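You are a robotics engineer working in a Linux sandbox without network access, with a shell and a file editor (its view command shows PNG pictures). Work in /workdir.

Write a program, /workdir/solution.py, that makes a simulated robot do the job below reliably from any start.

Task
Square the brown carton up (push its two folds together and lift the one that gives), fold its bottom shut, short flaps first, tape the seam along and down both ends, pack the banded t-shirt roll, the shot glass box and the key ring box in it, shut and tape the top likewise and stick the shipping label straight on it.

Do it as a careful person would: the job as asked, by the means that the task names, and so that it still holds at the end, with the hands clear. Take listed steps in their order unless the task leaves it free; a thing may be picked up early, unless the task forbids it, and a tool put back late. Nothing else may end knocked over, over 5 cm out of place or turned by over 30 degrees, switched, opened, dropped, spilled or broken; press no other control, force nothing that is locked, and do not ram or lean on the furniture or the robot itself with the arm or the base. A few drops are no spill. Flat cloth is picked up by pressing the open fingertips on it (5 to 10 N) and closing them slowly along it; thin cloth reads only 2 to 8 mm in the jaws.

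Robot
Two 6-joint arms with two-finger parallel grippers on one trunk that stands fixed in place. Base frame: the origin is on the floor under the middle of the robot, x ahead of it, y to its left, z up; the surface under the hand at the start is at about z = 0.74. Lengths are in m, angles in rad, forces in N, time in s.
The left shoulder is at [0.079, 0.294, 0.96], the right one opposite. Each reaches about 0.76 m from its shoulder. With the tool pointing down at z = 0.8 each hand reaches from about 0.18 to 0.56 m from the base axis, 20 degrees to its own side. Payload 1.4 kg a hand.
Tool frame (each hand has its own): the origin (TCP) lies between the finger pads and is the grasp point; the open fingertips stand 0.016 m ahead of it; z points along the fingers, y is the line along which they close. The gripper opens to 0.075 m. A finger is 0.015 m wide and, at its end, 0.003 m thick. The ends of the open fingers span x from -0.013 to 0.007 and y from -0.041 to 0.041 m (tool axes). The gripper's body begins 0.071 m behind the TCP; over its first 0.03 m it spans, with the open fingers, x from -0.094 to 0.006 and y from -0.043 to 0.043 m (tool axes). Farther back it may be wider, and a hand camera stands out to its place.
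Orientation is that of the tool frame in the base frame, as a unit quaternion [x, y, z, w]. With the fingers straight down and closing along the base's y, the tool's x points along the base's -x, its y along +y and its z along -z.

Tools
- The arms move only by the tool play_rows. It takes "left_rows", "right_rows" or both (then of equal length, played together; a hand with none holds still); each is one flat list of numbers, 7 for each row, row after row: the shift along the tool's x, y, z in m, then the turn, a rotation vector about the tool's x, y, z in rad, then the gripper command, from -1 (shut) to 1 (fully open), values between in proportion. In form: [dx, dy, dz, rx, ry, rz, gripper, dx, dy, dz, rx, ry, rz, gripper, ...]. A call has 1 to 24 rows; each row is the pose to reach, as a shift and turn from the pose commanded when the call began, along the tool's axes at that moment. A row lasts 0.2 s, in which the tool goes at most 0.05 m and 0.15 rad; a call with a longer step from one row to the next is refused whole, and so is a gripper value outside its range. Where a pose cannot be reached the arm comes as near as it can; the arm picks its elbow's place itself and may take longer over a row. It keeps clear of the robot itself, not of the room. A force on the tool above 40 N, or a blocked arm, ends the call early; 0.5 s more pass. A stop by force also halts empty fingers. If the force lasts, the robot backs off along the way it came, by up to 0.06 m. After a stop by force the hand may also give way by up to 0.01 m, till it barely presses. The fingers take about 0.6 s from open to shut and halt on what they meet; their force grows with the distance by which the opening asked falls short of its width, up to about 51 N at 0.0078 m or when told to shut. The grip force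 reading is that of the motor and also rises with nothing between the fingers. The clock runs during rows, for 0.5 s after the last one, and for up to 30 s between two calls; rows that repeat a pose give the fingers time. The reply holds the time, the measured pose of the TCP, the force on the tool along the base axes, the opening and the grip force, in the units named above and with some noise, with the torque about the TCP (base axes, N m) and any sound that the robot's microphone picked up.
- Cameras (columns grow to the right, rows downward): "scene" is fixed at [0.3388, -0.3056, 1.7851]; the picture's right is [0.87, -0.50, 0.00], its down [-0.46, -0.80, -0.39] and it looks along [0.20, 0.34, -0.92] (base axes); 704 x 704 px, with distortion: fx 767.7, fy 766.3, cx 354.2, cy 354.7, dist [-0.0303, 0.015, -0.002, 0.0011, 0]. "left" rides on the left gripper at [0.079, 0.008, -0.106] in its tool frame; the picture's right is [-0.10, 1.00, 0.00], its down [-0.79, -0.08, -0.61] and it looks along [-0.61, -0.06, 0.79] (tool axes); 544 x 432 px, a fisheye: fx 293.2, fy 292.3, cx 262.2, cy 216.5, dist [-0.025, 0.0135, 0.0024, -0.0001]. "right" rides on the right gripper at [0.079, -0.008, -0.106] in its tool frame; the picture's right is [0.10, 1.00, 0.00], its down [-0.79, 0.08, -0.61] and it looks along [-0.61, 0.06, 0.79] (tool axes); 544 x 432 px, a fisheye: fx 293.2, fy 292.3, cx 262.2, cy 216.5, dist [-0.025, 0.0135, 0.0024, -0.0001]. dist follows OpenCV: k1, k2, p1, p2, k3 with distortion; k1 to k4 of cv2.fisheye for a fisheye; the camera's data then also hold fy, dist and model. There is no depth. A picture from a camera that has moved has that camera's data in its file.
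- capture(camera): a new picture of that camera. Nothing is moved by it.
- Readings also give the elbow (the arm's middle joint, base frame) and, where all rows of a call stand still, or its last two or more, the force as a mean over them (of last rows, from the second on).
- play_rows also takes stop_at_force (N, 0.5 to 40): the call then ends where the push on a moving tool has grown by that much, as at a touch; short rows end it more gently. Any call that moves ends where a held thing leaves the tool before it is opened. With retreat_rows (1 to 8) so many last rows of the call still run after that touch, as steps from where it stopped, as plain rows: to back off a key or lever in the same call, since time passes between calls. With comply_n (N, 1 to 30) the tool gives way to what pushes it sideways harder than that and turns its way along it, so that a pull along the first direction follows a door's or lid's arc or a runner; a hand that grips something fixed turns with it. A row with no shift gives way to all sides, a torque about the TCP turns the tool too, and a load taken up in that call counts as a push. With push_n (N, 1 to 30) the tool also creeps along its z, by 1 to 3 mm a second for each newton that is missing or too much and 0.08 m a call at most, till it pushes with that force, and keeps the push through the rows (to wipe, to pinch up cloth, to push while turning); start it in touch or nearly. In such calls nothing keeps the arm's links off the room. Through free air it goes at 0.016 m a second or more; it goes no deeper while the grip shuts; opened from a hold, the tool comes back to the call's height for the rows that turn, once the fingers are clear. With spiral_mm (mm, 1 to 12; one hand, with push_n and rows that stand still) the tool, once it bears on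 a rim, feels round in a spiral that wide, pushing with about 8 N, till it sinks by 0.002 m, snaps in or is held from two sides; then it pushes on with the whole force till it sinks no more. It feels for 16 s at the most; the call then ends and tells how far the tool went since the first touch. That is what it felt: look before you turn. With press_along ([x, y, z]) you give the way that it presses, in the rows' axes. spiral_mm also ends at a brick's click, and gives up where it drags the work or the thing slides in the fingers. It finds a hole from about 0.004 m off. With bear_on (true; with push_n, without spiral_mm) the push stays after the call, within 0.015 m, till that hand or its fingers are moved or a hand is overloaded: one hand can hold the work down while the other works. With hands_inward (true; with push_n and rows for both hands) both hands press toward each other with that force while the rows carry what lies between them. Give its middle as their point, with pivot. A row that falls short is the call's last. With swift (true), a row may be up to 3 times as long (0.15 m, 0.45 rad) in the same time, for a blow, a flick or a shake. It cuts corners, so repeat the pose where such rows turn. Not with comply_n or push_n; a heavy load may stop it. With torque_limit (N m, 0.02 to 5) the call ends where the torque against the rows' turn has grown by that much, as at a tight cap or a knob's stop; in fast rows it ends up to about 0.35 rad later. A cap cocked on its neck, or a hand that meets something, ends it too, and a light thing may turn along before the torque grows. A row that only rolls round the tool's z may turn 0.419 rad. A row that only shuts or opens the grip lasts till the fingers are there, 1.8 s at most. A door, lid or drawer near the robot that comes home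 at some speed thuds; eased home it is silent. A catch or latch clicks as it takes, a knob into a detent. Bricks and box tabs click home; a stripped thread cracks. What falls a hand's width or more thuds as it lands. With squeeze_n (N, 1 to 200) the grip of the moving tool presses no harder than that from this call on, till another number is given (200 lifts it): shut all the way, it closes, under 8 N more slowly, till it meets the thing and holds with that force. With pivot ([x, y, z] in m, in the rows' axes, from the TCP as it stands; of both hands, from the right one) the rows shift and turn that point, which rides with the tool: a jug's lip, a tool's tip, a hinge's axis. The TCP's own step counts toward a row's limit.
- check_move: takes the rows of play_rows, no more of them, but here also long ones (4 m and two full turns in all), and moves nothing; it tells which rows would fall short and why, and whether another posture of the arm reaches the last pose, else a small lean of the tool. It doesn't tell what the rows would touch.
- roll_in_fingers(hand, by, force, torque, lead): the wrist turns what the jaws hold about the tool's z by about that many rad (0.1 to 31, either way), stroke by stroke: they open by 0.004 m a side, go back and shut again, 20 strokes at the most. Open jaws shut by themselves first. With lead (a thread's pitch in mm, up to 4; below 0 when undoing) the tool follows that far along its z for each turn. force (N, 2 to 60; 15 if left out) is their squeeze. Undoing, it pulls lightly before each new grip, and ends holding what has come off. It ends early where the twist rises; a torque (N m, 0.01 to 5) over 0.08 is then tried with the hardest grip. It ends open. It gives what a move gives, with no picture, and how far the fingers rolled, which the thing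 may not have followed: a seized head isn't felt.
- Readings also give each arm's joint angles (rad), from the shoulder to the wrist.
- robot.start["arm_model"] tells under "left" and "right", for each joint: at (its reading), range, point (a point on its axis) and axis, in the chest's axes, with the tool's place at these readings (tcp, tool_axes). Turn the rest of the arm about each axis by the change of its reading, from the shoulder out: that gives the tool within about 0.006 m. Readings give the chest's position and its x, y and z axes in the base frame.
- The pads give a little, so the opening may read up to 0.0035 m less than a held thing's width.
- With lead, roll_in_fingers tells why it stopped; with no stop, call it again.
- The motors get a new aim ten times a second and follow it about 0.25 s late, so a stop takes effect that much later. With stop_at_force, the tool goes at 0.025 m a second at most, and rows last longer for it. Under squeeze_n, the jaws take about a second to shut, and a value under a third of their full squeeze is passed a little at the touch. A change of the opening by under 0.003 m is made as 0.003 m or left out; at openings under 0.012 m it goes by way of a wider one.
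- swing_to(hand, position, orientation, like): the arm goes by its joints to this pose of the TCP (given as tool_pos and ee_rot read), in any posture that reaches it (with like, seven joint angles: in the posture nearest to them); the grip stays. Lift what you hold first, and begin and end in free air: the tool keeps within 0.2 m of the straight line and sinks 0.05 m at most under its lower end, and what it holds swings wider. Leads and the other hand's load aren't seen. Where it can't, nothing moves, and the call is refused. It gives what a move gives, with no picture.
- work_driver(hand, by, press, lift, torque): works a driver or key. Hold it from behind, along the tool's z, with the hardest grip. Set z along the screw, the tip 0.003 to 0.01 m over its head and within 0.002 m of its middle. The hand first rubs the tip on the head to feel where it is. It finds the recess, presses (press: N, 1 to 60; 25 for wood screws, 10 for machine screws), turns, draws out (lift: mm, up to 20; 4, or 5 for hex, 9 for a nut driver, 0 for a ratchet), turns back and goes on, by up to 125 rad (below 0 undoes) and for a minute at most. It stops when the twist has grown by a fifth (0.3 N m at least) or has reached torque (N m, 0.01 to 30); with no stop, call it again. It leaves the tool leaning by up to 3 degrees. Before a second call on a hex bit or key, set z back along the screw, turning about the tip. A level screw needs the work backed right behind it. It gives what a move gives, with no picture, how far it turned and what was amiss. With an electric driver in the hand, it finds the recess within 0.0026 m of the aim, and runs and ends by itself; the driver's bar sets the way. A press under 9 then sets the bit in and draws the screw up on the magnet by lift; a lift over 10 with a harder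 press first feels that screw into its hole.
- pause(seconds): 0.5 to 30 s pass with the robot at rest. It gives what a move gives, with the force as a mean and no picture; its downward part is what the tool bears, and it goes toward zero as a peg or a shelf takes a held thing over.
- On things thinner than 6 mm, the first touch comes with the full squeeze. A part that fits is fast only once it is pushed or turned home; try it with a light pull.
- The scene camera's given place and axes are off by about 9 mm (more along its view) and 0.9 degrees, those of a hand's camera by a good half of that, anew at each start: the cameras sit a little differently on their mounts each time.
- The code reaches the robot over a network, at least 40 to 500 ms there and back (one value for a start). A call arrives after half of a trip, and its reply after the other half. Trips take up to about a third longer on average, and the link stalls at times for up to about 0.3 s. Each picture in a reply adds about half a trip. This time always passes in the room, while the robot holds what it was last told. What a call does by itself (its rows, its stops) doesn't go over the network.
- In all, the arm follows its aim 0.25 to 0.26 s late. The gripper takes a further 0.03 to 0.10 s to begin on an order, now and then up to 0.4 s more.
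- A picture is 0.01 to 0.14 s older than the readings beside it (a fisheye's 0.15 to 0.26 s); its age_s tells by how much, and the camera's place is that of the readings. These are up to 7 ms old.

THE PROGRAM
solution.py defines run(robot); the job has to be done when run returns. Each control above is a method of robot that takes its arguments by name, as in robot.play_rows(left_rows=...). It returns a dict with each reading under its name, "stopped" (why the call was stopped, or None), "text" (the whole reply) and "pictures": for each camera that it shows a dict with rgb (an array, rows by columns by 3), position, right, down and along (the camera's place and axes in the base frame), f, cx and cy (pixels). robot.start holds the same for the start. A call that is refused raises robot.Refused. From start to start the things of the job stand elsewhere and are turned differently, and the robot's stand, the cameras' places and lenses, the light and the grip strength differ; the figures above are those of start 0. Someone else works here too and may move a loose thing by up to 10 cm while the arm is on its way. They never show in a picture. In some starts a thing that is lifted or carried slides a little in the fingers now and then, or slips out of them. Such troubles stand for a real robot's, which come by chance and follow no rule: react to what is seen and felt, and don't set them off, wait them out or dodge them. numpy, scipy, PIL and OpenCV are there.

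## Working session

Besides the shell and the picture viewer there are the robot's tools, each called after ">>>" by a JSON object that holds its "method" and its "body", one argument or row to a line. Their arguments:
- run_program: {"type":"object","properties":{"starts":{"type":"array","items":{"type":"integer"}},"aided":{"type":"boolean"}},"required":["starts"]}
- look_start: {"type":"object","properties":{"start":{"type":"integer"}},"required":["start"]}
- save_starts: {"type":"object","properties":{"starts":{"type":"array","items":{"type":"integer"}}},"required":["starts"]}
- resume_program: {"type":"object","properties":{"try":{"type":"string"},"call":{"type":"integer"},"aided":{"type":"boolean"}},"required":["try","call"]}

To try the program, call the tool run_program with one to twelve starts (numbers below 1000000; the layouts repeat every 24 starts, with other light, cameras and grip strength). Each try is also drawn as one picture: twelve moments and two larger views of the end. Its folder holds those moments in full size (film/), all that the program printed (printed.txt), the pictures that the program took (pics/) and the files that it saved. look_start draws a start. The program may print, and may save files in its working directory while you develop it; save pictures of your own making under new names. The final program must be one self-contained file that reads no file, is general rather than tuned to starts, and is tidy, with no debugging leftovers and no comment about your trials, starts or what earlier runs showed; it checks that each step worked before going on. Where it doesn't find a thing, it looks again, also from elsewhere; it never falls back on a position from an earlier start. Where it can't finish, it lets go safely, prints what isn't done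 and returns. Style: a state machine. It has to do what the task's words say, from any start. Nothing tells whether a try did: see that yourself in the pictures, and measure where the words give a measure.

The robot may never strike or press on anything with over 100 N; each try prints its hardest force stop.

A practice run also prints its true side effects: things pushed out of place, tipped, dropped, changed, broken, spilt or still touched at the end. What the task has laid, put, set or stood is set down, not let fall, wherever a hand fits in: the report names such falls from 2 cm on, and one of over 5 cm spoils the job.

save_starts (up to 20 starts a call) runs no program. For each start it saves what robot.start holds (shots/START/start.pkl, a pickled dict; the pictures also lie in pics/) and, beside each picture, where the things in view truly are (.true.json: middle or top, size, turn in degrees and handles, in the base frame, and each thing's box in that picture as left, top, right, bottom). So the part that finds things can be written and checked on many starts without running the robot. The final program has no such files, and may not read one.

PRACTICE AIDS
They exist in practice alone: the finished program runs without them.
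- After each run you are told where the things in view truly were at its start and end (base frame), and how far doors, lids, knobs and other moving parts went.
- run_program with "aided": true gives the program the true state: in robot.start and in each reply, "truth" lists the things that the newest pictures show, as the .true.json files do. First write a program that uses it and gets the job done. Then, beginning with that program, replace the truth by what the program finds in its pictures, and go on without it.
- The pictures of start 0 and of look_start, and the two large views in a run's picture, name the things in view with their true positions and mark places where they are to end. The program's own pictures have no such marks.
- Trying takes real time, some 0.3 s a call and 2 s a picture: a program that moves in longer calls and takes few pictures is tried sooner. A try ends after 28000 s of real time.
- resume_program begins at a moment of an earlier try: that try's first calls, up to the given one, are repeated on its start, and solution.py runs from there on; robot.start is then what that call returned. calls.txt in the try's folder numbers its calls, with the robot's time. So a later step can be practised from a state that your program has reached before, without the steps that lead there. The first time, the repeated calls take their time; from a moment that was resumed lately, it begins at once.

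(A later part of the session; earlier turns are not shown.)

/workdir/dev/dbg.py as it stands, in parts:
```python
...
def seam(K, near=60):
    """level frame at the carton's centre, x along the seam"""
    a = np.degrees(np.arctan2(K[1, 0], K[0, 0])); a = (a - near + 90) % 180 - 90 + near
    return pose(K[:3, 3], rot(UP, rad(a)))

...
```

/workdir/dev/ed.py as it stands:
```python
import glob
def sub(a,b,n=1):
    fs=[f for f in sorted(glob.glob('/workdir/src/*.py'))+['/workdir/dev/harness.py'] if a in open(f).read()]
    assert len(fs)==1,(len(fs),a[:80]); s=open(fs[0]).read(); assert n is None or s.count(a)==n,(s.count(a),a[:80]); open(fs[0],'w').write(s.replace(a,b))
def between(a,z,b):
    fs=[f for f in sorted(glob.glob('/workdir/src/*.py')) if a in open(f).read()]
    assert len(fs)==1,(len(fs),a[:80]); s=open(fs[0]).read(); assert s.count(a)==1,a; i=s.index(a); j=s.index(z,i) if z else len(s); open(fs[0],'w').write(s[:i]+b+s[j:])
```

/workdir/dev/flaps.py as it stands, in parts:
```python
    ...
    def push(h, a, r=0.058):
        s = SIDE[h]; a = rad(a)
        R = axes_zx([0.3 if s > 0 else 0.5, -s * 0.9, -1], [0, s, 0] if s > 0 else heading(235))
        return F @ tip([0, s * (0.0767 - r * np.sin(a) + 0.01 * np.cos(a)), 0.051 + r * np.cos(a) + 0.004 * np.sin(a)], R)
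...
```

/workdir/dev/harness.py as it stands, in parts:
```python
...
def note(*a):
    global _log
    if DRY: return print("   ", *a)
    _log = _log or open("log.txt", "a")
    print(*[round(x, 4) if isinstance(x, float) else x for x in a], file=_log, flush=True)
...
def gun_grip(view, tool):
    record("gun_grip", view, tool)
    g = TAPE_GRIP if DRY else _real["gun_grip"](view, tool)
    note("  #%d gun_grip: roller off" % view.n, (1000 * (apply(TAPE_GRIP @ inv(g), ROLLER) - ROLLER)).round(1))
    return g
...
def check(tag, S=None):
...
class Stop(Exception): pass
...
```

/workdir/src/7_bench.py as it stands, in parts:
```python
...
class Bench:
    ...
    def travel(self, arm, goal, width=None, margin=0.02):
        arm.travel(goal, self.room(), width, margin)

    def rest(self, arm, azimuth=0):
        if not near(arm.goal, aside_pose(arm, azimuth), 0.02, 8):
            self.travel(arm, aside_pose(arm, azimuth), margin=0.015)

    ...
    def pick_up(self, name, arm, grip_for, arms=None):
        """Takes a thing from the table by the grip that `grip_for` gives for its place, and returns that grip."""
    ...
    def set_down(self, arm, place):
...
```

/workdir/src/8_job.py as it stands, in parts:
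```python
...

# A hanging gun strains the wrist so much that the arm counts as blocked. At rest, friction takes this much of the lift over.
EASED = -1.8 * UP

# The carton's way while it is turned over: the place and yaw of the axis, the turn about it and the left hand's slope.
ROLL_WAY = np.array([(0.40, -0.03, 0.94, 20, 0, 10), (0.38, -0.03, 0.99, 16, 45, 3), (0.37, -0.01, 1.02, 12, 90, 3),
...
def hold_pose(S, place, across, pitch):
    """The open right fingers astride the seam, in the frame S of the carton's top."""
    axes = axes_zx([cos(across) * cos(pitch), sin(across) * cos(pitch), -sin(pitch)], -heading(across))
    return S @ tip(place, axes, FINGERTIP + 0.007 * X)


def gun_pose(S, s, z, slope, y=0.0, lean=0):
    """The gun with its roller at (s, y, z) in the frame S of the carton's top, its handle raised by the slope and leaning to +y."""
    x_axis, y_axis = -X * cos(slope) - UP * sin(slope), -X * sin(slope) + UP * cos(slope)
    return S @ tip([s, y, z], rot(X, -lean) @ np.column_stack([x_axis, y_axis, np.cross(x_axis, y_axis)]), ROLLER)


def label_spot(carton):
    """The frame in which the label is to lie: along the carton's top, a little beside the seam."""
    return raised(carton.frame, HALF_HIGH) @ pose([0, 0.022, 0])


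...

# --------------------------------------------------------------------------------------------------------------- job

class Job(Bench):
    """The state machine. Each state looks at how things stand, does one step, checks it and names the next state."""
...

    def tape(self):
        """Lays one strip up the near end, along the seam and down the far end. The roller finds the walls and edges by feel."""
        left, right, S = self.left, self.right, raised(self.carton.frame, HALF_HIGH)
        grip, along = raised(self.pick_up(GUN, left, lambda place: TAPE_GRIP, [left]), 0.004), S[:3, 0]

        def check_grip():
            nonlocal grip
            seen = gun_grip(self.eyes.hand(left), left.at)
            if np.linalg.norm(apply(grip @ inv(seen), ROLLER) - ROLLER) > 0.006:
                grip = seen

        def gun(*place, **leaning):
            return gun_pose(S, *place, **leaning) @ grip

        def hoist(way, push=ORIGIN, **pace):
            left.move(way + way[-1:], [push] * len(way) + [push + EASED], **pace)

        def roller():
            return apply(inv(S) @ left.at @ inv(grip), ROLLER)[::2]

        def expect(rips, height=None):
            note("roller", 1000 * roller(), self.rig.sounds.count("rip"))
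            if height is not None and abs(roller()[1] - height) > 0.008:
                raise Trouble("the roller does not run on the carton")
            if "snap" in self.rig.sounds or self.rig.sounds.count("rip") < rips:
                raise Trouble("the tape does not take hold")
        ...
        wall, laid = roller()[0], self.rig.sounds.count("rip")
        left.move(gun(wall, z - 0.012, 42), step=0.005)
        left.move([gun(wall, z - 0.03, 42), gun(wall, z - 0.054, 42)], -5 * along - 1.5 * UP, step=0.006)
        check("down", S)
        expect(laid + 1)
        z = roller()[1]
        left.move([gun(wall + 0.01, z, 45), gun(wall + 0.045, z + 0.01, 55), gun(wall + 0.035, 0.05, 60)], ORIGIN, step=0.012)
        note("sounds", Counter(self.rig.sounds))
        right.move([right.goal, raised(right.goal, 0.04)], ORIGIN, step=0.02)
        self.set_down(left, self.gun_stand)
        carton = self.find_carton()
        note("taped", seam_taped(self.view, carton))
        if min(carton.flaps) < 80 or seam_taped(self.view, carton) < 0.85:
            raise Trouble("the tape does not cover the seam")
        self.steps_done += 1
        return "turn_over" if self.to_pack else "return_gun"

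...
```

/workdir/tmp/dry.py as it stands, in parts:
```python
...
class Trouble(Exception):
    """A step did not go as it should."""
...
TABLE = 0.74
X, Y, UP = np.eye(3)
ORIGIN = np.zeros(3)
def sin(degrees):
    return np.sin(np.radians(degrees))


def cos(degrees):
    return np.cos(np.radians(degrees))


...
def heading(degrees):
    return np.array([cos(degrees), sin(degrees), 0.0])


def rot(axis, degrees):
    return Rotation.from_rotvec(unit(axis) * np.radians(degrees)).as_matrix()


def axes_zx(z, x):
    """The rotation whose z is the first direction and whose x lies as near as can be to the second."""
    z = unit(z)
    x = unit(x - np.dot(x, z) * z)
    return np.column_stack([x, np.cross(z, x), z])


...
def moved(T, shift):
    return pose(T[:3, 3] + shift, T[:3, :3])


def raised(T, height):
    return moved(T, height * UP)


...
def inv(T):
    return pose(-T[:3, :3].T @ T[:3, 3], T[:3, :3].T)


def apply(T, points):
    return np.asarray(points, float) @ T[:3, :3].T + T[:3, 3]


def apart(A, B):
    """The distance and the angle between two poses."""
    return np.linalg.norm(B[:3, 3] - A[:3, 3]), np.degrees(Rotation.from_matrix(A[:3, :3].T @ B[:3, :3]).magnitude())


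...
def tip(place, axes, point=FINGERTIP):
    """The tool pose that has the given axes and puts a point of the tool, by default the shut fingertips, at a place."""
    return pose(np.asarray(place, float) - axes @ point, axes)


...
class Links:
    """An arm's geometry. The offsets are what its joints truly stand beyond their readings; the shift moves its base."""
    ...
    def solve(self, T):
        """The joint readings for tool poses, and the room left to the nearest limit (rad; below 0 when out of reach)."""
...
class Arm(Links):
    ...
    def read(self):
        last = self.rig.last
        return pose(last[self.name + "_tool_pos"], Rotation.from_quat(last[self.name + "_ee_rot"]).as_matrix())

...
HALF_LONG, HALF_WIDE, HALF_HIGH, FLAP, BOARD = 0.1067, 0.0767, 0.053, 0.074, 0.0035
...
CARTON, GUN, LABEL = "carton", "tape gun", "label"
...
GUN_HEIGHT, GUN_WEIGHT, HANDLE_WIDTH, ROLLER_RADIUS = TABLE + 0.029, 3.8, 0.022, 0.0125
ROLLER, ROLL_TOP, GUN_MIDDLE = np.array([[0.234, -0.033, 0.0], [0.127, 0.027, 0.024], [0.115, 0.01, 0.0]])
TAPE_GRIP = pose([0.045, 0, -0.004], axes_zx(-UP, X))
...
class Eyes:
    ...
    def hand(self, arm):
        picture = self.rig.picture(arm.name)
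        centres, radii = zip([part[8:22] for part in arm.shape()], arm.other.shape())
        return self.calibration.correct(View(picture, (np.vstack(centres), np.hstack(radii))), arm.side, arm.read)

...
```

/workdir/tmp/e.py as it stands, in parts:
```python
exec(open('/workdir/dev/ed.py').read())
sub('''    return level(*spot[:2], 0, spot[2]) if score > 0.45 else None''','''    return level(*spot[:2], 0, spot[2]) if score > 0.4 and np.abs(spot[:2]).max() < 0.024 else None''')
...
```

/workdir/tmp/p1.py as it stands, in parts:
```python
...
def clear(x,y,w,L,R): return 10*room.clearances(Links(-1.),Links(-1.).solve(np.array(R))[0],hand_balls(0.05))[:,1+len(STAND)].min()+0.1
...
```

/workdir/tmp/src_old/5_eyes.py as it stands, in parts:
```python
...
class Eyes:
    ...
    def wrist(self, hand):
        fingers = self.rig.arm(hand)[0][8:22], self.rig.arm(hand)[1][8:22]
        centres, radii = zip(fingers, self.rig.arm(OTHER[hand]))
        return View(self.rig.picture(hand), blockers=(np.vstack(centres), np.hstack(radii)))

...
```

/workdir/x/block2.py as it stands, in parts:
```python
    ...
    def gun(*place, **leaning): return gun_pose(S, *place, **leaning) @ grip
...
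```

```bash
cd /workdir
python3 - <<'E'
exec(open('/workdir/dev/ed.py').read())
sub('''
# A hanging gun strains the wrist so much that the arm counts as blocked. At rest, friction takes this much of the lift over.
EASED = -1.8 * UP
''','')
between('''    def tape(self):''','''        right.move([right.goal, raised(right.goal, 0.04)], ORIGIN, step=0.02)
        self.set_down(left, self.gun_stand)''','''    def tape(self):
        """Lays one strip up the near end, along the seam and down the far end, while the right hand holds the carton."""
        left, right, S = self.left, self.right, raised(self.carton.frame, HALF_HIGH)
        self.pick_up(GUN, left, lambda place: TAPE_GRIP, [left])
        stroke, hold = Stroke(left, self.eyes, S), hold_pose(S, [-0.055, -0.005, 0], 45, 55)
        self.travel(left, stroke.pose(*Stroke.WAY_IN[0]))
        try:
            stroke.up_near_end()
            right.move([right.goal, raised(right.goal, 0.03)], ORIGIN, step=0.02)
            self.travel(right, hold_pose(S, [-0.07, -0.10, 0.03], 55, 45), margin=0.012)
            stroke.along_seam()
            self.travel(right, raised(hold, 0.025), margin=0.012)
            right.move([hold, hold], [ORIGIN, -14 * UP], step=0.008)
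            stroke.down_far_end()
        except Trouble:
            stroke.withdraw()
            raise
''')
sub('''# --------------------------------------------------------------------------------------------------------------- job
''','''# ------------------------------------------------------------------------------------------------------------ taping

class Stroke:
    """One stroke of the tape gun, whose roller finds the carton's top, walls and edges by feel.

    The roller's places are given in the frame S of the carton's top: s along the seam, z above the top, y beside the seam."""

    WAY_IN = ((-0.03, 0.045, 85, 0.11), (-0.075, 0.035, 94, 0.052), (-0.125, 0.027, 94, 0.025, 5), (-0.141, 0, 94, 0.012, 5))

    def __init__(self, arm, eyes, S):
        self.arm, self.eyes, self.S, self.along = arm, eyes, S, S[:3, 0]
        self.grip, self.sounds, self.top, self.near_wall = raised(arm.held.grip, 0.004), arm.rig.sounds, 0.0, None

    def pose(self, s, z, slope, y=0.0, lean=0):
        """The hand's pose with the gun's handle raised by the slope and leaning to +y."""
        x_axis, y_axis = -X * cos(slope) - UP * sin(slope), -X * sin(slope) + UP * cos(slope)
        axes = rot(X, -lean) @ np.column_stack([x_axis, y_axis, np.cross(x_axis, y_axis)])
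        return self.S @ tip([s, y, self.top + z], axes, ROLLER) @ self.grip

    def move(self, places, push=None, **pace):
        self.arm.move([self.pose(*place) for place in places], push, **pace)

    def roller(self):
        s, _, z = apply(inv(self.S) @ self.arm.at @ inv(self.grip), ROLLER)
        return s, z - self.top

    def check_grip(self):
        seen = gun_grip(self.eyes.hand(self.arm), self.arm.at)
        if np.linalg.norm(apply(self.grip @ inv(seen), ROLLER) - ROLLER) > 0.006:
            self.grip = seen

    def expect(self, rips, on_top=False):
        """Makes sure that tape has been heard to come off the roll, and has not snapped."""
        note("roller", 1000 * np.array(self.roller()), self.sounds.count("rip"))
        if on_top and abs(self.roller()[1] - ROLLER_RADIUS) > 0.008:
            raise Trouble("the roller does not run on the carton")
        if "snap" in self.sounds or self.sounds.count("rip") < rips:
            raise Trouble("the tape does not take hold")

    def up_near_end(self):
        self.check_grip()
        self.move([self.WAY_IN[1], (-0.075, 0.006, 94, 0.052)], [ORIGIN, -4 * UP], step=0.006, hold=2)
        self.top = self.roller()[1] - ROLLER_RADIUS
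        note("top", self.top)
        # The way down ends with a small rise, so that the wrist's friction helps to bear the hanging gun.
        beside_wall = [(-0.141, z, 94, -0.004, 5) for z in (-0.044, -0.044, -0.04, -0.036)]
        self.move([*self.WAY_IN[1:], *beside_wall], ORIGIN, step=0.02)
        self.check_grip()
        self.sounds.clear()
        self.move([(-0.11, -0.036, 94, -0.004, 5)], 4 * self.along, step=0.006, hold=2)
        check("wall", self.S)
        self.expect(0)
        self.move([(self.roller()[0], -0.007, 94, 0, 5)], 4.2 * self.along + 0.5 * UP, step=0.006)
        wall = self.near_wall = self.roller()[0]
        for z in np.arange(-0.002, 0.03, 0.003):
            note("  edge", 1000 * (self.roller() - np.array([wall, 0])))
            self.move([(wall + np.clip(self.roller()[1] + 0.005, 0, 0.014), z, 94, 0, 5)], 2.5 * self.along)
            if self.roller()[0] > wall + ROLLER_RADIUS:
                break
        if self.roller()[0] < wall + ROLLER_RADIUS or self.roller()[1] < 0.005:
            raise Trouble("the roller does not get over the edge")
        self.move([(wall + 0.021, ROLLER_RADIUS, 95, 0, 4), (wall + 0.055, ROLLER_RADIUS, 98)], -5.5 * UP, step=0.008)
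        check("top", self.S)
        self.expect(3, on_top=True)

    def along_seam(self):
        self.check_grip()
        self.move([(0.0, ROLLER_RADIUS, 90), (0.06, ROLLER_RADIUS + 0.005, 50)], step=0.01, turn=3.5)
        check("mid", self.S)
        self.expect(6, on_top=True)

    def down_far_end(self):
        self.check_grip()
        self.move([(self.near_wall + 0.195, ROLLER_RADIUS + 0.007, 42)], step=0.01, turn=3.5)
        z = self.roller()[1]
        for s in self.near_wall + np.arange(0.2, 0.28, 0.005):
            self.move([(s, z, 42)])
            if self.roller()[1] < z - 0.005:
                break
        note("far edge", s - self.near_wall)
        self.move([(self.roller()[0], z - 0.025, 42)], -5 * self.along, step=0.005)
        wall, laid = self.roller()[0], self.sounds.count("rip")
        self.move([(wall, z - 0.012, 42)], step=0.005)
        self.move([(wall, z - 0.03, 42), (wall, z - 0.054, 42)], -5 * self.along - 1.5 * UP, step=0.006)
        check("down", self.S)
        self.expect(laid + 1)
        z = self.roller()[1]
        self.move([(wall + 0.01, z, 45), (wall + 0.045, z + 0.01, 55), (wall + 0.035, 0.05, 60)], ORIGIN, step=0.012)
        note("sounds", Counter(self.sounds))

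    def withdraw(self):
        """After a setback: takes the gun off the wall or top that it is at, and up above the carton."""
        s, z = self.roller()
        if self.arm.opening < HANDLE_WIDTH / 2:
            return
        if s < -0.09:
            self.move([(-0.141, min(z, 0), 94, 0.012, 5), *self.WAY_IN[::-1]], ORIGIN, step=0.02)
        else:
            off = moved(self.arm.at, max(0.15 - s, 0) * (z < 0 < s - 0.09) * self.along)
            self.arm.move([off, raised(off, 0.05 - z)], ORIGIN, step=0.015)


# --------------------------------------------------------------------------------------------------------------- job
''')
between('''def gun_pose(S, s, z''','''def label_spot''','')
s=open('/workdir/dev/dryrun').read()
a=s.index("        while f and f.f_code.co_name!='tape'"); b=s.index("        if JOB.state=='prise'")
s=s[:a]+'''        while f and f.f_code.co_name not in('up_near_end','down_far_end'): f=f.f_back
        if f and a.held:
            k=f.f_locals['self']; L=f.f_locals
            if f.f_code.co_name=='down_far_end':
                if L.get('s',0)>0.118: G=raised(G,-0.006)
            else:
                if a.push@k.along>3.9 and 'wall' not in L: G=moved(G,-0.011*k.along)
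                if a.push[2]<-3.9 and 'beside_wall' not in L: G=raised(G,0.0065)
                if 2.4<a.push@k.along<2.6 and L['z']>0.006: G=moved(G,0.018*k.along)
'''+s[b:]
open('/workdir/dev/dryrun','w').write(s)
E
grep -n "gun_pose" -r src dev/harness.py dev/lib.py; dev/dryrun 0 2>&1 | tail -8; dev/build 87:17:227 MAX_TROUBLES=0 "STOP_AT=('turn_over',2)"
```

```text
start 0 [0. 0.]
    !!CLUTTER park 1648:pick_up right -0.007
    !!CLUTTER park 1648:grip<pick_up right -0.007
    == END None #468 t=862
    cpu 39
resume 087_start17 call 227 ck_0227_tape.pkl
```

>>> {"method": "resume_program", "body": {
  "try": "087_start17",
  "call": 227,
  "aided": true
}}

```text
start 17: the program ran to its end; ended at 505 s after 18 calls; force stops 0; side effects: carton back bottom is still touched; carton front bottom is still touched; tape gun is still touched; picture: runs/098_start17/film.png
truly, at the start (base frame, m): banded t-shirt roll middle [0.424, 0.263, 0.76], turned 152.0 degrees; brown carton inside top [0.435, 0.057, 0.818], turned -132.0 degrees; shot glass box middle [0.54, -0.283, 0.762], turned -83.0 degrees; key ring box middle [0.415, -0.288, 0.753], turned 166.0 degrees; shipping label middle [0.657, -0.2, 0.815], turned -120.0 degrees; brown carton front bottom flap middle [0.402, 0.087, 0.742], turned to 0.0 degrees (shut 90.0, open 0.0); brown carton left bottom flap middle [0.425, 0.106, 0.748], turned to 0.0 degrees (shut 90.0, open 0.0); brown carton back bottom flap middle [0.303, -0.025, 0.751], turned to 0.0 degrees (shut 90.0, open 0.0); brown carton right bottom flap middle [0.285, -0.05, 0.744], turned to -0.0 degrees (shut 90.0, open 0.0); brown carton left wall middle [0.489, 0.05, 0.748], turned to 2.0 degrees (shut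 90.0, open 0.0); brown carton back wall middle [0.369, -0.084, 0.751], turned to 178.0 degrees (shut 90.0, open 0.0); silicone wrap middle [0.472, -0.498, 0.772], turned -90.0 degrees; silicone wrap middle [0.472, -0.415, 0.772], turned -90.0 degrees; brown carton right wall middle [0.349, -0.107, 0.744], turned to 2.0 degrees (shut 90.0, open 0.0); brown carton left top flap middle [0.552, -0.007, 0.748], turned to 0.0 degrees (shut 90.0, open 0.0); brown carton front top flap middle [0.535, -0.032, 0.742], turned to 0.0 degrees (shut 90.0, open 0.0)
truly, at the end (base frame, m): brown carton middle [0.401, 0.08, 0.866], turned -155.0 degrees; banded t-shirt roll middle [0.424, 0.263, 0.76], turned 152.0 degrees; brown carton inside top [0.433, 0.01, 0.911], turned -155.0 degrees; shot glass box middle [0.28, -0.359, 0.762], turned 0.0 degrees; key ring box middle [0.345, -0.44, 0.753], turned -180.0 degrees; shipping label middle [0.657, -0.2, 0.815], turned -120.0 degrees; brown carton left bottom flap middle [0.495, 0.039, 0.913], turned to 90.0 degrees (shut 90.0, open 0.0); brown carton front bottom flap middle [0.417, 0.045, 0.917], turned to 90.3 degrees (shut 90.0, open 0.0); brown carton back bottom flap middle [0.448, -0.026, 0.917], turned to 90.3 degrees (shut 90.0, open 0.0); red tape gun middle [0.316, 0.086, 1.106], turned -152.0 degrees; brown carton right bottom flap middle [0.37, -0.019, 0.913], turned to 90.0 degrees (shut 90.0, open 0.0); brown carton left wall middle [0.529, 0.055, 0.866], turned to 89.4 degrees (shut 90.0, open 0.0); brown carton back wall middle [0.464, -0.06, 0.866], turned to 90.6 degrees (shut 90.0, open 0.0); brown carton right wall middle [0.335, -0.035, 0.866], turned to 89.4 degrees (shut 90.0, open 0.0); brown carton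 back top flap middle [0.464, -0.059, 0.778], turned to 1.2 degrees (shut 90.0, open 0.0); label feeder middle [0.679, -0.213, 0.777], turned -120.0 degrees
truly, parts that move: brown carton front bottom flap turns from 90 (shut) to 0 (open) degrees: 0 at the start, 0 to 90.3 on the way, 90.3 at the end; brown carton left bottom flap turns from 90 (shut) to 0 (open) degrees: 0 at the start, 0 to 90 on the way, 90 at the end; brown carton back bottom flap turns from 90 (shut) to 0 (open) degrees: 0 at the start, 0 to 90.3 on the way, 90.3 at the end; brown carton right bottom flap turns from 90 (shut) to 0 (open) degrees: -0 at the start, -0 to 90 on the way, 90 at the end; brown carton left wall turns from 90 (shut) to 0 (open) degrees: 2 at the start, 2 to 89.7 on the way, 89.4 at the end; brown carton back wall turns from 90 (shut) to 0 (open) degrees: 178 at the start, 90.3 to 178 on the way, 90.6 at the end; brown carton right wall turns from 90 (shut) to 0 (open) degrees: 2 at the start, 2 to 89.7 on the way, 89.4 at the end; brown carton left top flap turns from 90 (shut) to 0 (open) degrees: 0 at the start, 0 to 0 on the way, 0 at the end
```

```bash
cd /workdir; grep -v "heard" runs/098_start17/log.txt | cut -c1-130; dev/st 098_start17 | head -14
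```

```text
== tape #227 t=471
  #229 left still_there tape gun 0.87 [ 4.5  0.2 -0.2]
  #234 gun_grip: roller off [-0.1 -1.5  0.1]
top -0.0011
  #237 gun_grip: roller off [-0.1 -1.4  1.1]
  check wall #239 c [0.432 0.012 0.866] yaw 24.6 up 1.00 shear 1 flaps [90. 90. 90. 90.] true roller [-119.    6.  -45.]
roller [-112.563  -41.661] 1
  edge [  0.    -11.773]
   >> #241 stopped in row 1 (left hand): the arm was blocked; the commanded pose is now the measured one
** TROUBLE tape #244 stopped in row 1 (left hand): the arm was blocked; the commanded pose is now the measured one ['tape:1991', '
  check trouble #245 c [0.432 0.01  0.866] yaw 24.9 up 1.00 shear 1 flaps [90. 90. 90. 90.] 
== END tape #245 t=505
#233 tape 1989 l 20 at [ 341   95 1153] [  0  -9 -26 -57   2   9] 44
#236 tape 1991 l 13 at [ 254  -52 1058] [   4  -28  -30 -100    5    3] 72
#238 tape 1991 l 8 at [ 278  -40 1061] [ -31  -14  -37 -118   59  -81] 74
#240 tape 1991 l 5 at [ 278  -37 1091] [ -19  -25  -35 -123   72  -93] 79
#241 tape 1991 l 1 at [ 272  -35 1055] [ -17  -37  -49 -214   55  -66] 111
#244 tape 1999 l 15 at [ 342   95 1151] [  2 -12 -24 -67   0  16] 45
```

```bash
cd /workdir; cat > x/block3.py <<'E'
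def _tape(self):
    left, right, S = self.left, self.right, raised(self.carton.frame, HALF_HIGH)
    note("offsets", left.offsets, right.offsets)
    def errs(arm):
        q = np.array(self.rig.last[arm.name + "_joint angles"])[[0, 1, 3, 4, 5, 6]]
        return (1000 * (Links(arm.side).solve(arm.sent)[0] - q)).round(0), "true", round(1000 * apart(arm.sent, arm.at)[0]), "read", round(1000 * apart(arm.sent, arm.read)[0]), "F", np.round(self.rig.last[arm.name + "_force"])
    def attempt(tag, arm, f):
        t = self.rig.last["time"]
        try: f(); note(tag, *errs(arm), "%.1fs" % (self.rig.last["time"] - t)); return True
        except Trouble as e: note(tag, str(e)[:50], "%.1fs" % (self.rig.last["time"] - t)); return False
    right.move([right.goal, raised(right.goal, 0.04)], ORIGIN, step=0.02)
    self.rest(right, 20)
    for pitch in (30, 55, 90):
        T = tip([0.40, -0.2, TABLE], axes_zx(heading(15) * cos(pitch) - UP * sin(pitch), -heading(15) - UP))
        self.travel(right, raised(T, 0.03), 0.0, 0.01)
        right.move(T, step=0.01)
        for F in range(6, 37, 3):
            if not attempt("pitch %d F %d" % (pitch, F), right, lambda: right.move(T, -F * UP, hold=2)): break
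        right.move([right.goal, raised(T, 0.04)], ORIGIN, step=0.02)
    raise Stop()
Job.tape = _tape
E
dev/build 87:17:227 MAX_TROUBLES=0 x/block3.py
```

```text
resume 087_start17 call 227 ck_0227_tape.pkl
```

>>> {"method": "resume_program", "body": {
  "try": "087_start17",
  "call": 227
}}

```text
start 17: the program ran to its end; ended at 478 s after 3 calls; force stops 0; side effects: none; picture: runs/099_start17/film.png
truly, at the start (base frame, m): banded t-shirt roll middle [0.424, 0.263, 0.76], turned 152.0 degrees; brown carton inside top [0.435, 0.057, 0.818], turned -132.0 degrees; shot glass box middle [0.54, -0.283, 0.762], turned -83.0 degrees; key ring box middle [0.415, -0.288, 0.753], turned 166.0 degrees; shipping label middle [0.657, -0.2, 0.815], turned -120.0 degrees; brown carton front bottom flap middle [0.402, 0.087, 0.742], turned to 0.0 degrees (shut 90.0, open 0.0); brown carton left bottom flap middle [0.425, 0.106, 0.748], turned to 0.0 degrees (shut 90.0, open 0.0); brown carton back bottom flap middle [0.303, -0.025, 0.751], turned to 0.0 degrees (shut 90.0, open 0.0); brown carton right bottom flap middle [0.285, -0.05, 0.744], turned to -0.0 degrees (shut 90.0, open 0.0); brown carton left wall middle [0.489, 0.05, 0.748], turned to 2.0 degrees (shut 90.0, open 0.0); brown carton back wall middle [0.369, -0.084, 0.751], turned to 178.0 degrees (shut 90.0, open 0.0); silicone wrap middle [0.472, -0.498, 0.772], turned -90.0 degrees; silicone wrap middle [0.472, -0.415, 0.772], turned -90.0 degrees; brown carton right wall middle [0.349, -0.107, 0.744], turned to 2.0 degrees (shut 90.0, open 0.0); brown carton left top flap middle [0.552, -0.007, 0.748], turned to 0.0 degrees (shut 90.0, open 0.0); brown carton front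 top flap middle [0.535, -0.032, 0.742], turned to 0.0 degrees (shut 90.0, open 0.0)
truly, at the end (base frame, m): brown carton middle [0.398, 0.076, 0.866], turned -152.0 degrees; banded t-shirt roll middle [0.424, 0.263, 0.76], turned 152.0 degrees; brown carton inside top [0.433, 0.008, 0.911], turned -152.0 degrees; shot glass box middle [0.28, -0.359, 0.762], turned 0.0 degrees; key ring box middle [0.345, -0.44, 0.753], turned -180.0 degrees; shipping label middle [0.657, -0.2, 0.815], turned -120.0 degrees; folded printed t-shirt middle [0.388, 0.466, 0.792], turned -90.0 degrees; brown carton front bottom flap middle [0.411, 0.049, 0.941], turned to 51.4 degrees (shut 90.0, open 0.0); folded printed t-shirt middle [0.394, 0.46, 0.771], turned -89.0 degrees; silicone wrap middle [0.472, -0.415, 0.772], turned -90.0 degrees; folded printed t-shirt middle [0.397, 0.465, 0.75], turned -91.0 degrees; silicone wrap middle [0.472, -0.498, 0.772], turned -90.0 degrees; brown carton front top flap middle [0.398, 0.075, 0.778], turned to 0.8 degrees (shut 90.0, open 0.0); brown carton left bottom flap middle [0.494, 0.04, 0.915], turned to 87.1 degrees (shut 90.0, open 0.0); brown carton right bottom flap middle [0.373, -0.025, 0.915], turned to 87.0 degrees (shut 90.0, open 0.0); brown carton left wall middle [0.528, 0.057, 0.866], turned to 89.8 degrees (shut 90.0, open 0.0)
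truly, parts that move: brown carton front bottom flap turns from 90 (shut) to 0 (open) degrees: 0 at the start, 0 to 90.3 on the way, 51.4 at the end; brown carton left bottom flap turns from 90 (shut) to 0 (open) degrees: 0 at the start, 0 to 90 on the way, 87.1 at the end; brown carton back bottom flap turns from 90 (shut) to 0 (open) degrees: 0 at the start, 0 to 90.3 on the way, 53.7 at the end; brown carton right bottom flap turns from 90 (shut) to 0 (open) degrees: -0 at the start, -0 to 90 on the way, 87 at the end; brown carton left wall turns from 90 (shut) to 0 (open) degrees: 2 at the start, 2 to 89.8 on the way, 89.8 at the end; brown carton back wall turns from 90 (shut) to 0 (open) degrees: 178 at the start, 90.2 to 178 on the way, 90.2 at the end; brown carton right wall turns from 90 (shut) to 0 (open) degrees: 2 at the start, 2 to 89.8 on the way, 89.8 at the end; brown carton left top flap turns from 90 (shut) to 0 (open) degrees: 0 at the start, 0 to 0 on the way, 0 at the end
```

```bash
cd /workdir; cut -c1-130 runs/099_start17/log.txt
```

```text
== tape #227 t=471
offsets [ 0.002  0.013 -0.003  0.07  -0.001  0.039] [ 0.005  0.01  -0.006 -0.014  0.021  0.033]
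** TROUBLE tape #229 the right hand cannot reach ['_tape:2368', 'travel:1214', 'travel:424']
  check trouble #230
== END tape #230 t=478
```

```bash
cd /workdir; python3 - <<'E'
s=open('x/block3.py').read()
s=s.replace("for pitch in (30, 55, 90):","for pitch in (45, 60, 90):").replace("[0.40, -0.2, TABLE]","[0.52 - 0.002 * (pitch - 45), -0.19, TABLE]")
s=s.replace("        self.travel(right, raised(T, 0.03), 0.0, 0.01)\n","        if not attempt('go', right, lambda: self.travel(right, raised(T, 0.03), 0.0, 0.01)): continue\n")
open('x/block3.py','w').write(s)
E
dev/build 87:17:227 MAX_TROUBLES=0 x/block3.py
```

```text
resume 087_start17 call 227 ck_0227_tape.pkl
```

>>> {"method": "resume_program", "body": {
  "try": "087_start17",
  "call": 227
}}

```text
start 17: the program ran to its end; ended at 527 s after 40 calls; force stops 0; side effects: none; picture: runs/100_start17/film.png
truly, at the start (base frame, m): banded t-shirt roll middle [0.424, 0.263, 0.76], turned 152.0 degrees; brown carton inside top [0.435, 0.057, 0.818], turned -132.0 degrees; shot glass box middle [0.54, -0.283, 0.762], turned -83.0 degrees; key ring box middle [0.415, -0.288, 0.753], turned 166.0 degrees; shipping label middle [0.657, -0.2, 0.815], turned -120.0 degrees; brown carton front bottom flap middle [0.402, 0.087, 0.742], turned to 0.0 degrees (shut 90.0, open 0.0); brown carton left bottom flap middle [0.425, 0.106, 0.748], turned to 0.0 degrees (shut 90.0, open 0.0); brown carton back bottom flap middle [0.303, -0.025, 0.751], turned to 0.0 degrees (shut 90.0, open 0.0); brown carton right bottom flap middle [0.285, -0.05, 0.744], turned to -0.0 degrees (shut 90.0, open 0.0); brown carton left wall middle [0.489, 0.05, 0.748], turned to 2.0 degrees (shut 90.0, open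 0.0); brown carton back wall middle [0.369, -0.084, 0.751], turned to 178.0 degrees (shut 90.0, open 0.0); silicone wrap middle [0.472, -0.498, 0.772], turned -90.0 degrees; silicone wrap middle [0.472, -0.415, 0.772], turned -90.0 degrees; brown carton right wall middle [0.349, -0.107, 0.744], turned to 2.0 degrees (shut 90.0, open 0.0); brown carton left top flap middle [0.552, -0.007, 0.748], turned to 0.0 degrees (shut 90.0, open 0.0); brown carton front top flap middle [0.535, -0.032, 0.742], turned to 0.0 degrees (shut 90.0, open 0.0)
truly, at the end (base frame, m): brown carton middle [0.398, 0.076, 0.866], turned -152.0 degrees; banded t-shirt roll middle [0.424, 0.263, 0.76], turned 152.0 degrees; brown carton inside top [0.433, 0.008, 0.911], turned -152.0 degrees; shot glass box middle [0.28, -0.359, 0.762], turned 0.0 degrees; key ring box middle [0.345, -0.44, 0.753], turned -180.0 degrees; shipping label middle [0.657, -0.2, 0.815], turned -120.0 degrees; brown carton back top flap middle [0.469, -0.06, 0.778], turned to 0.6 degrees (shut 90.0, open 0.0); brown carton back wall middle [0.469, -0.06, 0.866], turned to 90.2 degrees (shut 90.0, open 0.0); brown carton right top flap middle [0.339, -0.042, 0.782], turned to -0.1 degrees (shut 90.0, open 0.0); brown carton right wall middle [0.339, -0.042, 0.866], turned to 89.8 degrees (shut 90.0, open 0.0); brown carton right bottom flap middle [0.373, -0.025, 0.915], turned to 87.0 degrees (shut 90.0, open 0.0); brown carton back bottom flap middle [0.455, -0.034, 0.941], turned to 50.4 degrees (shut 90.0, open 0.0); silicone wrap middle [0.472, -0.415, 0.772], turned -90.0 degrees; label feeder middle [0.679, -0.213, 0.777], turned -120.0 degrees; silicone wrap middle [0.555, -0.415, 0.772], turned -90.0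 degrees; brown carton left bottom flap middle [0.494, 0.04, 0.915], turned to 87.1 degrees (shut 90.0, open 0.0)
truly, parts that move: brown carton front bottom flap turns from 90 (shut) to 0 (open) degrees: 0 at the start, 0 to 90.3 on the way, 51.4 at the end; brown carton left bottom flap turns from 90 (shut) to 0 (open) degrees: 0 at the start, 0 to 90 on the way, 87.1 at the end; brown carton back bottom flap turns from 90 (shut) to 0 (open) degrees: 0 at the start, 0 to 90.3 on the way, 50.4 at the end; brown carton right bottom flap turns from 90 (shut) to 0 (open) degrees: -0 at the start, -0 to 90 on the way, 87 at the end; brown carton left wall turns from 90 (shut) to 0 (open) degrees: 2 at the start, 2 to 89.8 on the way, 89.8 at the end; brown carton back wall turns from 90 (shut) to 0 (open) degrees: 178 at the start, 90.2 to 178 on the way, 90.2 at the end; brown carton right wall turns from 90 (shut) to 0 (open) degrees: 2 at the start, 2 to 89.8 on the way, 89.8 at the end; brown carton left top flap turns from 90 (shut) to 0 (open) degrees: 0 at the start, 0 to 0 on the way, 0 at the end
```

```bash
cd /workdir; cut -c1-130 runs/100_start17/log.txt
```

```text
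== tape #227 t=471
offsets [ 0.002  0.013 -0.003  0.07  -0.001  0.039] [ 0.005  0.01  -0.006 -0.014  0.021  0.033]
go [ 5.  4. -3. -0.  2. -0.] true 2 read 2 F [ 1. -2.  3.] 3.0s
!!REACH tape None:n<<module><_run_code<_run_module_as_main right -0.02 [ 0.22   0.686  2.112 -0.432  1.524 -0.058] [ 0.509 -0.193 
!!REACH tape None:n<<module><_run_code<_run_module_as_main right -0.02 [ 0.22   0.686  2.112 -0.432  1.524 -0.058] [ 0.509 -0.193 
pitch 45 F 6 [ 2. 38. 22. 80.  1. -2.] true 46 read 47 F [-0. -0.  6.] 1.4s
!!REACH tape None:n<<module><_run_code<_run_module_as_main right -0.02 [ 0.22   0.686  2.112 -0.432  1.524 -0.058] [ 0.509 -0.193 
pitch 45 F 9 [  4.  54.  35. 122.   2.  -2.] true 68 read 70 F [ 1. -0.  8.] 1.2s
!!REACH tape None:n<<module><_run_code<_run_module_as_main right -0.02 [ 0.22   0.686  2.112 -0.432  1.524 -0.058] [ 0.509 -0.193 
pitch 45 F 12 [  2.  71.  43. 162.   0.  -2.] true 89 read 91 F [-1. -1. 13.] 1.1s
!!REACH tape None:n<<module><_run_code<_run_module_as_main right -0.02 [ 0.22   0.686  2.112 -0.432  1.524 -0.058] [ 0.509 -0.193 
   >> #235 stopped in row 3 (right hand): the arm was blocked (hand on something outside); the commanded pose is now the measured 
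pitch 45 F 15 stopped in row 3 (right hand): the arm was blocked 3.3s
!!REACH tape None:n<<module><_run_code<_run_module_as_main right -0.0 [ 0.216  0.682  2.112 -0.464  1.526 -0.057] [ 0.517 -0.193  
go [ 5.  7. -6.  6.  8.  5.] true 2 read 2 F [-2. -0.  1.] 1.4s
pitch 60 F 6 [ 2. 33. 22. 38.  2.  5.] true 31 read 32 F [-2. -0.  6.] 1.4s
pitch 60 F 9 [ 0. 49. 30. 63. -3.  3.] true 48 read 49 F [-0. -1.  9.] 1.1s
pitch 60 F 12 [ 2. 63. 42. 86. -2.  5.] true 64 read 65 F [-1. -0. 12.] 1.2s
pitch 60 F 15 [ -2.  78.  52. 108.  -5.   3.] true 79 read 81 F [-1. -1. 15.] 1.1s
pitch 60 F 18 [ -2.  94.  62. 133.  -4.   3.] true 95 read 96 F [-0. -0. 18.] 1.2s
pitch 60 F 21 [  0. 110.  66. 159.  -4.   3.] true 109 read 110 F [ 0.  0. 20.] 1.2s
pitch 60 F 24 [  0. 126.  72. 187.  -4.   3.] true 123 read 125 F [ 1. -1. 23.] 1.2s
pitch 60 F 27 [  0. 132.  84. 209.  -4.   5.] true 136 read 137 F [ 1.  0. 25.] 1.1s
pitch 60 F 30 [  0. 148.  91. 240.  -4.   5.] true 150 read 151 F [ 1.  2. 27.] 1.2s
   >> #250 stopped in row 3 (right hand): the arm was blocked (hand on something outside); the commanded pose is now the measured 
pitch 60 F 33 stopped in row 3 (right hand): the arm was blocked 3.2s
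go [-1.  6. -3.  2.  2. -2.] true 2 read 2 F [-4. -2. -0.] 1.8s
pitch 90 F 6 [ -5.  20.  16. -21.  -1.  -4.] true 10 read 12 F [ 2. -0.  5.] 1.4s
pitch 90 F 9 [ -3.  34.  20. -34.  -1.  -4.] true 16 read 19 F [ 2. -0.  8.] 1.2s
pitch 90 F 12 [ -3.  47.  27. -47.  -1.  -4.] true 23 read 25 F [ 1.  0. 10.] 1.2s
pitch 90 F 15 [ -1.  61.  33. -60.   2.  -4.] true 30 read 32 F [ 0.  1. 14.] 1.1s
pitch 90 F 18 [ -1.  77.  34. -66.  -0.  -4.] true 37 read 39 F [ 1.  1. 17.] 1.2s
pitch 90 F 21 [  0.  89.  41. -80.   2.  -4.] true 43 read 46 F [ 2.  1. 20.] 1.1s
pitch 90 F 24 [ -1. 100.  50. -97.   0.  -4.] true 50 read 52 F [ 0. -0. 22.] 1.2s
pitch 90 F 27 [  -1.  109.   66. -118.    1.   -4.] true 57 read 59 F [-0.  0. 24.] 1.2s
pitch 90 F 30 [  -3.  126.   60. -126.    1.   -4.] true 62 read 65 F [ 3.  0. 27.] 1.1s
pitch 90 F 33 [  -1.  140.   66. -139.    3.   -4.] true 68 read 71 F [ 0. -1. 30.] 1.2s
pitch 90 F 36 [  -1.  145.   71. -151.    4.   -4.] true 72 read 74 F [ 1.  1. 32.] 1.2s
== END tape #267 t=527
```

```bash
cd /workdir
python3 - <<'E'
exec(open('/workdir/dev/ed.py').read())
sub('''        self.move([(self.roller()[0], -0.007, 94, 0, 5)], 4.2 * self.along + 0.5 * UP, step=0.006)
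''','''        # Leaning sideways on the wall takes strain off the wrist, too.
        sideways = 1.2 * self.S[:3, 1]
        self.move([(self.roller()[0], -0.007, 94, -0.002, 5)], 4.2 * self.along + 0.5 * UP + sideways, step=0.006)
''')
sub('''z, 94, 0, 5)], 2.5 * self.along)''','''z, 94, -0.002, 5)], 2.5 * self.along + sideways)''')
E
dev/build 87:17:227 MAX_TROUBLES=0 "STOP_AT=('turn_over',2)"
```

```text
resume 087_start17 call 227 ck_0227_tape.pkl
```

>>> {"method": "resume_program", "body": {
  "try": "087_start17",
  "call": 227,
  "aided": true
}}

```text
start 17: the program ran to its end; ended at 511 s after 25 calls; force stops 0; side effects: carton back bottom is still touched; carton front bottom is still touched; tape gun is still touched; picture: runs/101_start17/film.png
truly, at the start (base frame, m): banded t-shirt roll middle [0.424, 0.263, 0.76], turned 152.0 degrees; brown carton inside top [0.435, 0.057, 0.818], turned -132.0 degrees; shot glass box middle [0.54, -0.283, 0.762], turned -83.0 degrees; key ring box middle [0.415, -0.288, 0.753], turned 166.0 degrees; shipping label middle [0.657, -0.2, 0.815], turned -120.0 degrees; brown carton front bottom flap middle [0.402, 0.087, 0.742], turned to 0.0 degrees (shut 90.0, open 0.0); brown carton left bottom flap middle [0.425, 0.106, 0.748], turned to 0.0 degrees (shut 90.0, open 0.0); brown carton back bottom flap middle [0.303, -0.025, 0.751], turned to 0.0 degrees (shut 90.0, open 0.0); brown carton right bottom flap middle [0.285, -0.05, 0.744], turned to -0.0 degrees (shut 90.0, open 0.0); brown carton left wall middle [0.489, 0.05, 0.748], turned to 2.0 degrees (shut 90.0, open 0.0); brown carton back wall middle [0.369, -0.084, 0.751], turned to 178.0 degrees (shut 90.0, open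 0.0); silicone wrap middle [0.472, -0.498, 0.772], turned -90.0 degrees; silicone wrap middle [0.472, -0.415, 0.772], turned -90.0 degrees; brown carton right wall middle [0.349, -0.107, 0.744], turned to 2.0 degrees (shut 90.0, open 0.0); brown carton left top flap middle [0.552, -0.007, 0.748], turned to 0.0 degrees (shut 90.0, open 0.0); brown carton front top flap middle [0.535, -0.032, 0.742], turned to 0.0 degrees (shut 90.0, open 0.0)
truly, at the end (base frame, m): brown carton middle [0.401, 0.081, 0.866], turned -155.0 degrees; banded t-shirt roll middle [0.424, 0.263, 0.76], turned 152.0 degrees; brown carton inside top [0.434, 0.012, 0.911], turned -155.0 degrees; shot glass box middle [0.28, -0.359, 0.762], turned 0.0 degrees; key ring box middle [0.345, -0.44, 0.753], turned -180.0 degrees; shipping label middle [0.657, -0.2, 0.815], turned -120.0 degrees; brown carton left bottom flap middle [0.495, 0.041, 0.913], turned to 90.0 degrees (shut 90.0, open 0.0); brown carton back bottom flap middle [0.449, -0.024, 0.917], turned to 90.3 degrees (shut 90.0, open 0.0); brown carton front bottom flap middle [0.418, 0.047, 0.917], turned to 90.3 degrees (shut 90.0, open 0.0); red tape gun middle [0.318, 0.084, 1.104], turned -152.0 degrees; brown carton right bottom flap middle [0.371, -0.018, 0.913], turned to 90.0 degrees (shut 90.0, open 0.0); brown carton left wall middle [0.53, 0.057, 0.866], turned to 89.2 degrees (shut 90.0, open 0.0); brown carton back wall middle [0.465, -0.059, 0.866], turned to 90.8 degrees (shut 90.0, open 0.0); brown carton right wall middle [0.336, -0.034, 0.866], turned to 89.2 degrees (shut 90.0, open 0.0); brown carton back top flap middle [0.465, -0.058, 0.778], turned to 0.9 degrees (shut 90.0, open 0.0); label feeder middle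 [0.679, -0.213, 0.777], turned -120.0 degrees
truly, parts that move: brown carton front bottom flap turns from 90 (shut) to 0 (open) degrees: 0 at the start, 0 to 90.3 on the way, 90.3 at the end; brown carton left bottom flap turns from 90 (shut) to 0 (open) degrees: 0 at the start, 0 to 90 on the way, 90 at the end; brown carton back bottom flap turns from 90 (shut) to 0 (open) degrees: 0 at the start, 0 to 90.3 on the way, 90.3 at the end; brown carton right bottom flap turns from 90 (shut) to 0 (open) degrees: -0 at the start, -0 to 90 on the way, 90 at the end; brown carton left wall turns from 90 (shut) to 0 (open) degrees: 2 at the start, 2 to 89.7 on the way, 89.2 at the end; brown carton back wall turns from 90 (shut) to 0 (open) degrees: 178 at the start, 90.3 to 178 on the way, 90.8 at the end; brown carton right wall turns from 90 (shut) to 0 (open) degrees: 2 at the start, 2 to 89.7 on the way, 89.2 at the end; brown carton left top flap turns from 90 (shut) to 0 (open) degrees: 0 at the start, 0 to 0 on the way, 0 at the end
```

```bash
cd /workdir; grep -v "heard" runs/101_start17/log.txt | cut -c1-130; dev/st 101_start17 | head -14
```

```text
== tape #227 t=471
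  #229 left still_there tape gun 0.87 [ 4.3  0.  -0.2]
  #234 gun_grip: roller off [ 1.5 -1.9 -8.6]
top -0.0002
  #237 gun_grip: roller off [ 1.4 -1.8 -8.2]
  check wall #239 c [0.432 0.012 0.866] yaw 24.6 up 1.00 shear 1 flaps [90. 90. 90. 90.] true roller [-120.   -0.  -45.]
roller [-112.411  -42.045] 1
  edge [  0.    -21.175]
  edge [ -1.386 -18.659]
  edge [ -1.54  -17.213]
  edge [ -1.639 -14.74 ]
  edge [ -0.98  -11.484]
  edge [-1.271 -8.879]
  edge [-1.143 -5.676]
  edge [-0.929 -3.476]
   >> #248 stopped in row 1 (left hand): the arm was blocked; the commanded pose is now the measured one
** TROUBLE tape #251 stopped in row 1 (left hand): the arm was blocked; the commanded pose is now the measured one ['tape:1993', '
  check trouble #252 c [0.433 0.011 0.866] yaw 25.2 up 1.00 shear 1 flaps [90. 90. 90. 90.] 
== END tape #252 t=511
#233 tape 1991 l 20 at [ 341   95 1153] [  2 -11 -21 -68   3  16] 44
#236 tape 1993 l 13 at [ 255  -52 1058] [  4 -30 -31 -97   4   2] 73
#238 tape 1993 l 8 at [ 278  -39 1061] [ -26  -12  -35 -119   72  -85] 75
#240 tape 1993 l 5 at [ 279  -38 1083] [ -20  -26  -42 -108   76  -93] 80
#241 tape 1993 l 1 at [ 279  -38 1085] [-15 -24 -37 -97  48 -54] 73
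#242 tape 1993 l 1 at [ 279  -38 1087] [ -15  -25  -36 -107   45  -54] 75
#243 tape 1993 l 1 at [ 279  -38 1090] [ -15  -26  -35 -110   45  -54] 76
#244 tape 1993 l 1 at [ 279  -37 1093] [ -15  -23  -35 -113   45  -54] 75
#245 tape 1993 l 1 at [ 279  -37 1095] [ -13  -24  -36 -111   46  -54] 76
#246 tape 1993 l 1 at [ 279  -37 1099] [ -13  -22  -36 -114   46  -54] 76
#247 tape 1993 l 1 at [ 279  -37 1101] [ -13  -24  -36 -112   46  -54] 77
#248 tape 1993 l 1 at [ 274  -34 1065] [ -19  -39  -54 -216   53  -69] 115
#251 tape 2001 l 15 at [ 341   96 1151] [  5  -7 -31 -62   3  14] 46
```

```bash
cd /workdir
python3 - <<'E'
exec(open('/workdir/dev/ed.py').read())
between('''        self.move([(-0.11, -0.036, 94, -0.004, 5)], 4 * self.along''','''        check("top", self.S)''','''        push = 4 * self.along
        self.move([(-0.11, -0.036, 94, -0.004, 5)] * 5, [push] * 3 + [push + lean * self.S[:3, 1] for lean in (0.6, 1.2)], step=0.006, hold=1)
        check("wall", self.S)
        self.expect(0)
        wall = self.near_wall = self.roller()[0]
        for higher in (0, 0.006):
            edge = [(wall + s, z + higher, 94, 0, 5) for s, z in self.ROUND_EDGE]
            self.move([*edge, (wall + 0.021, ROLLER_RADIUS, 95, 0, 4)], [push + 0.5 * UP, *[2.5 * self.along] * (len(edge) - 1), -5.5 * UP], step=0.006)
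            note("  edge", 1000 * (self.roller() - np.array([wall, 0])))
            if self.roller()[1] > 0.005:
                break
        else:
            raise Trouble("the roller does not get over the edge")
        self.move([(wall + 0.055, ROLLER_RADIUS, 98)], step=0.008)
''')
sub('''(-0.141, 0, 94, 0.012, 5))
''','''(-0.141, 0, 94, 0.012, 5))
    ROUND_EDGE = ((0, -0.007), (0, -0.002), (0, 0.001), (0, 0.004), (0, 0.007), (0.001, 0.009), (0.002, 0.011), (0.004, 0.012),
                  (0.006, 0.014), (0.009, 0.015), (0.012, 0.016), (0.013, 0.017), (0.013, 0.017))
''')
sub('''        # The way down ends with a small rise, so that the wrist's friction helps to bear the hanging gun.
''','''        # The hanging gun strains the wrist. So the way down ends with a small rise and the push with a lean, which let friction bear a part.
''')
s=open('/workdir/dev/dryrun').read()
s=s.replace("                if 2.4<a.push@k.along<2.6 and L['z']>0.006: G=moved(G,0.018*k.along)\n","")
open('/workdir/dev/dryrun','w').write(s)
E
dev/build 87:17:227 MAX_TROUBLES=0 "STOP_AT=('turn_over',2)"
```

```text
resume 087_start17 call 227 ck_0227_tape.pkl
```

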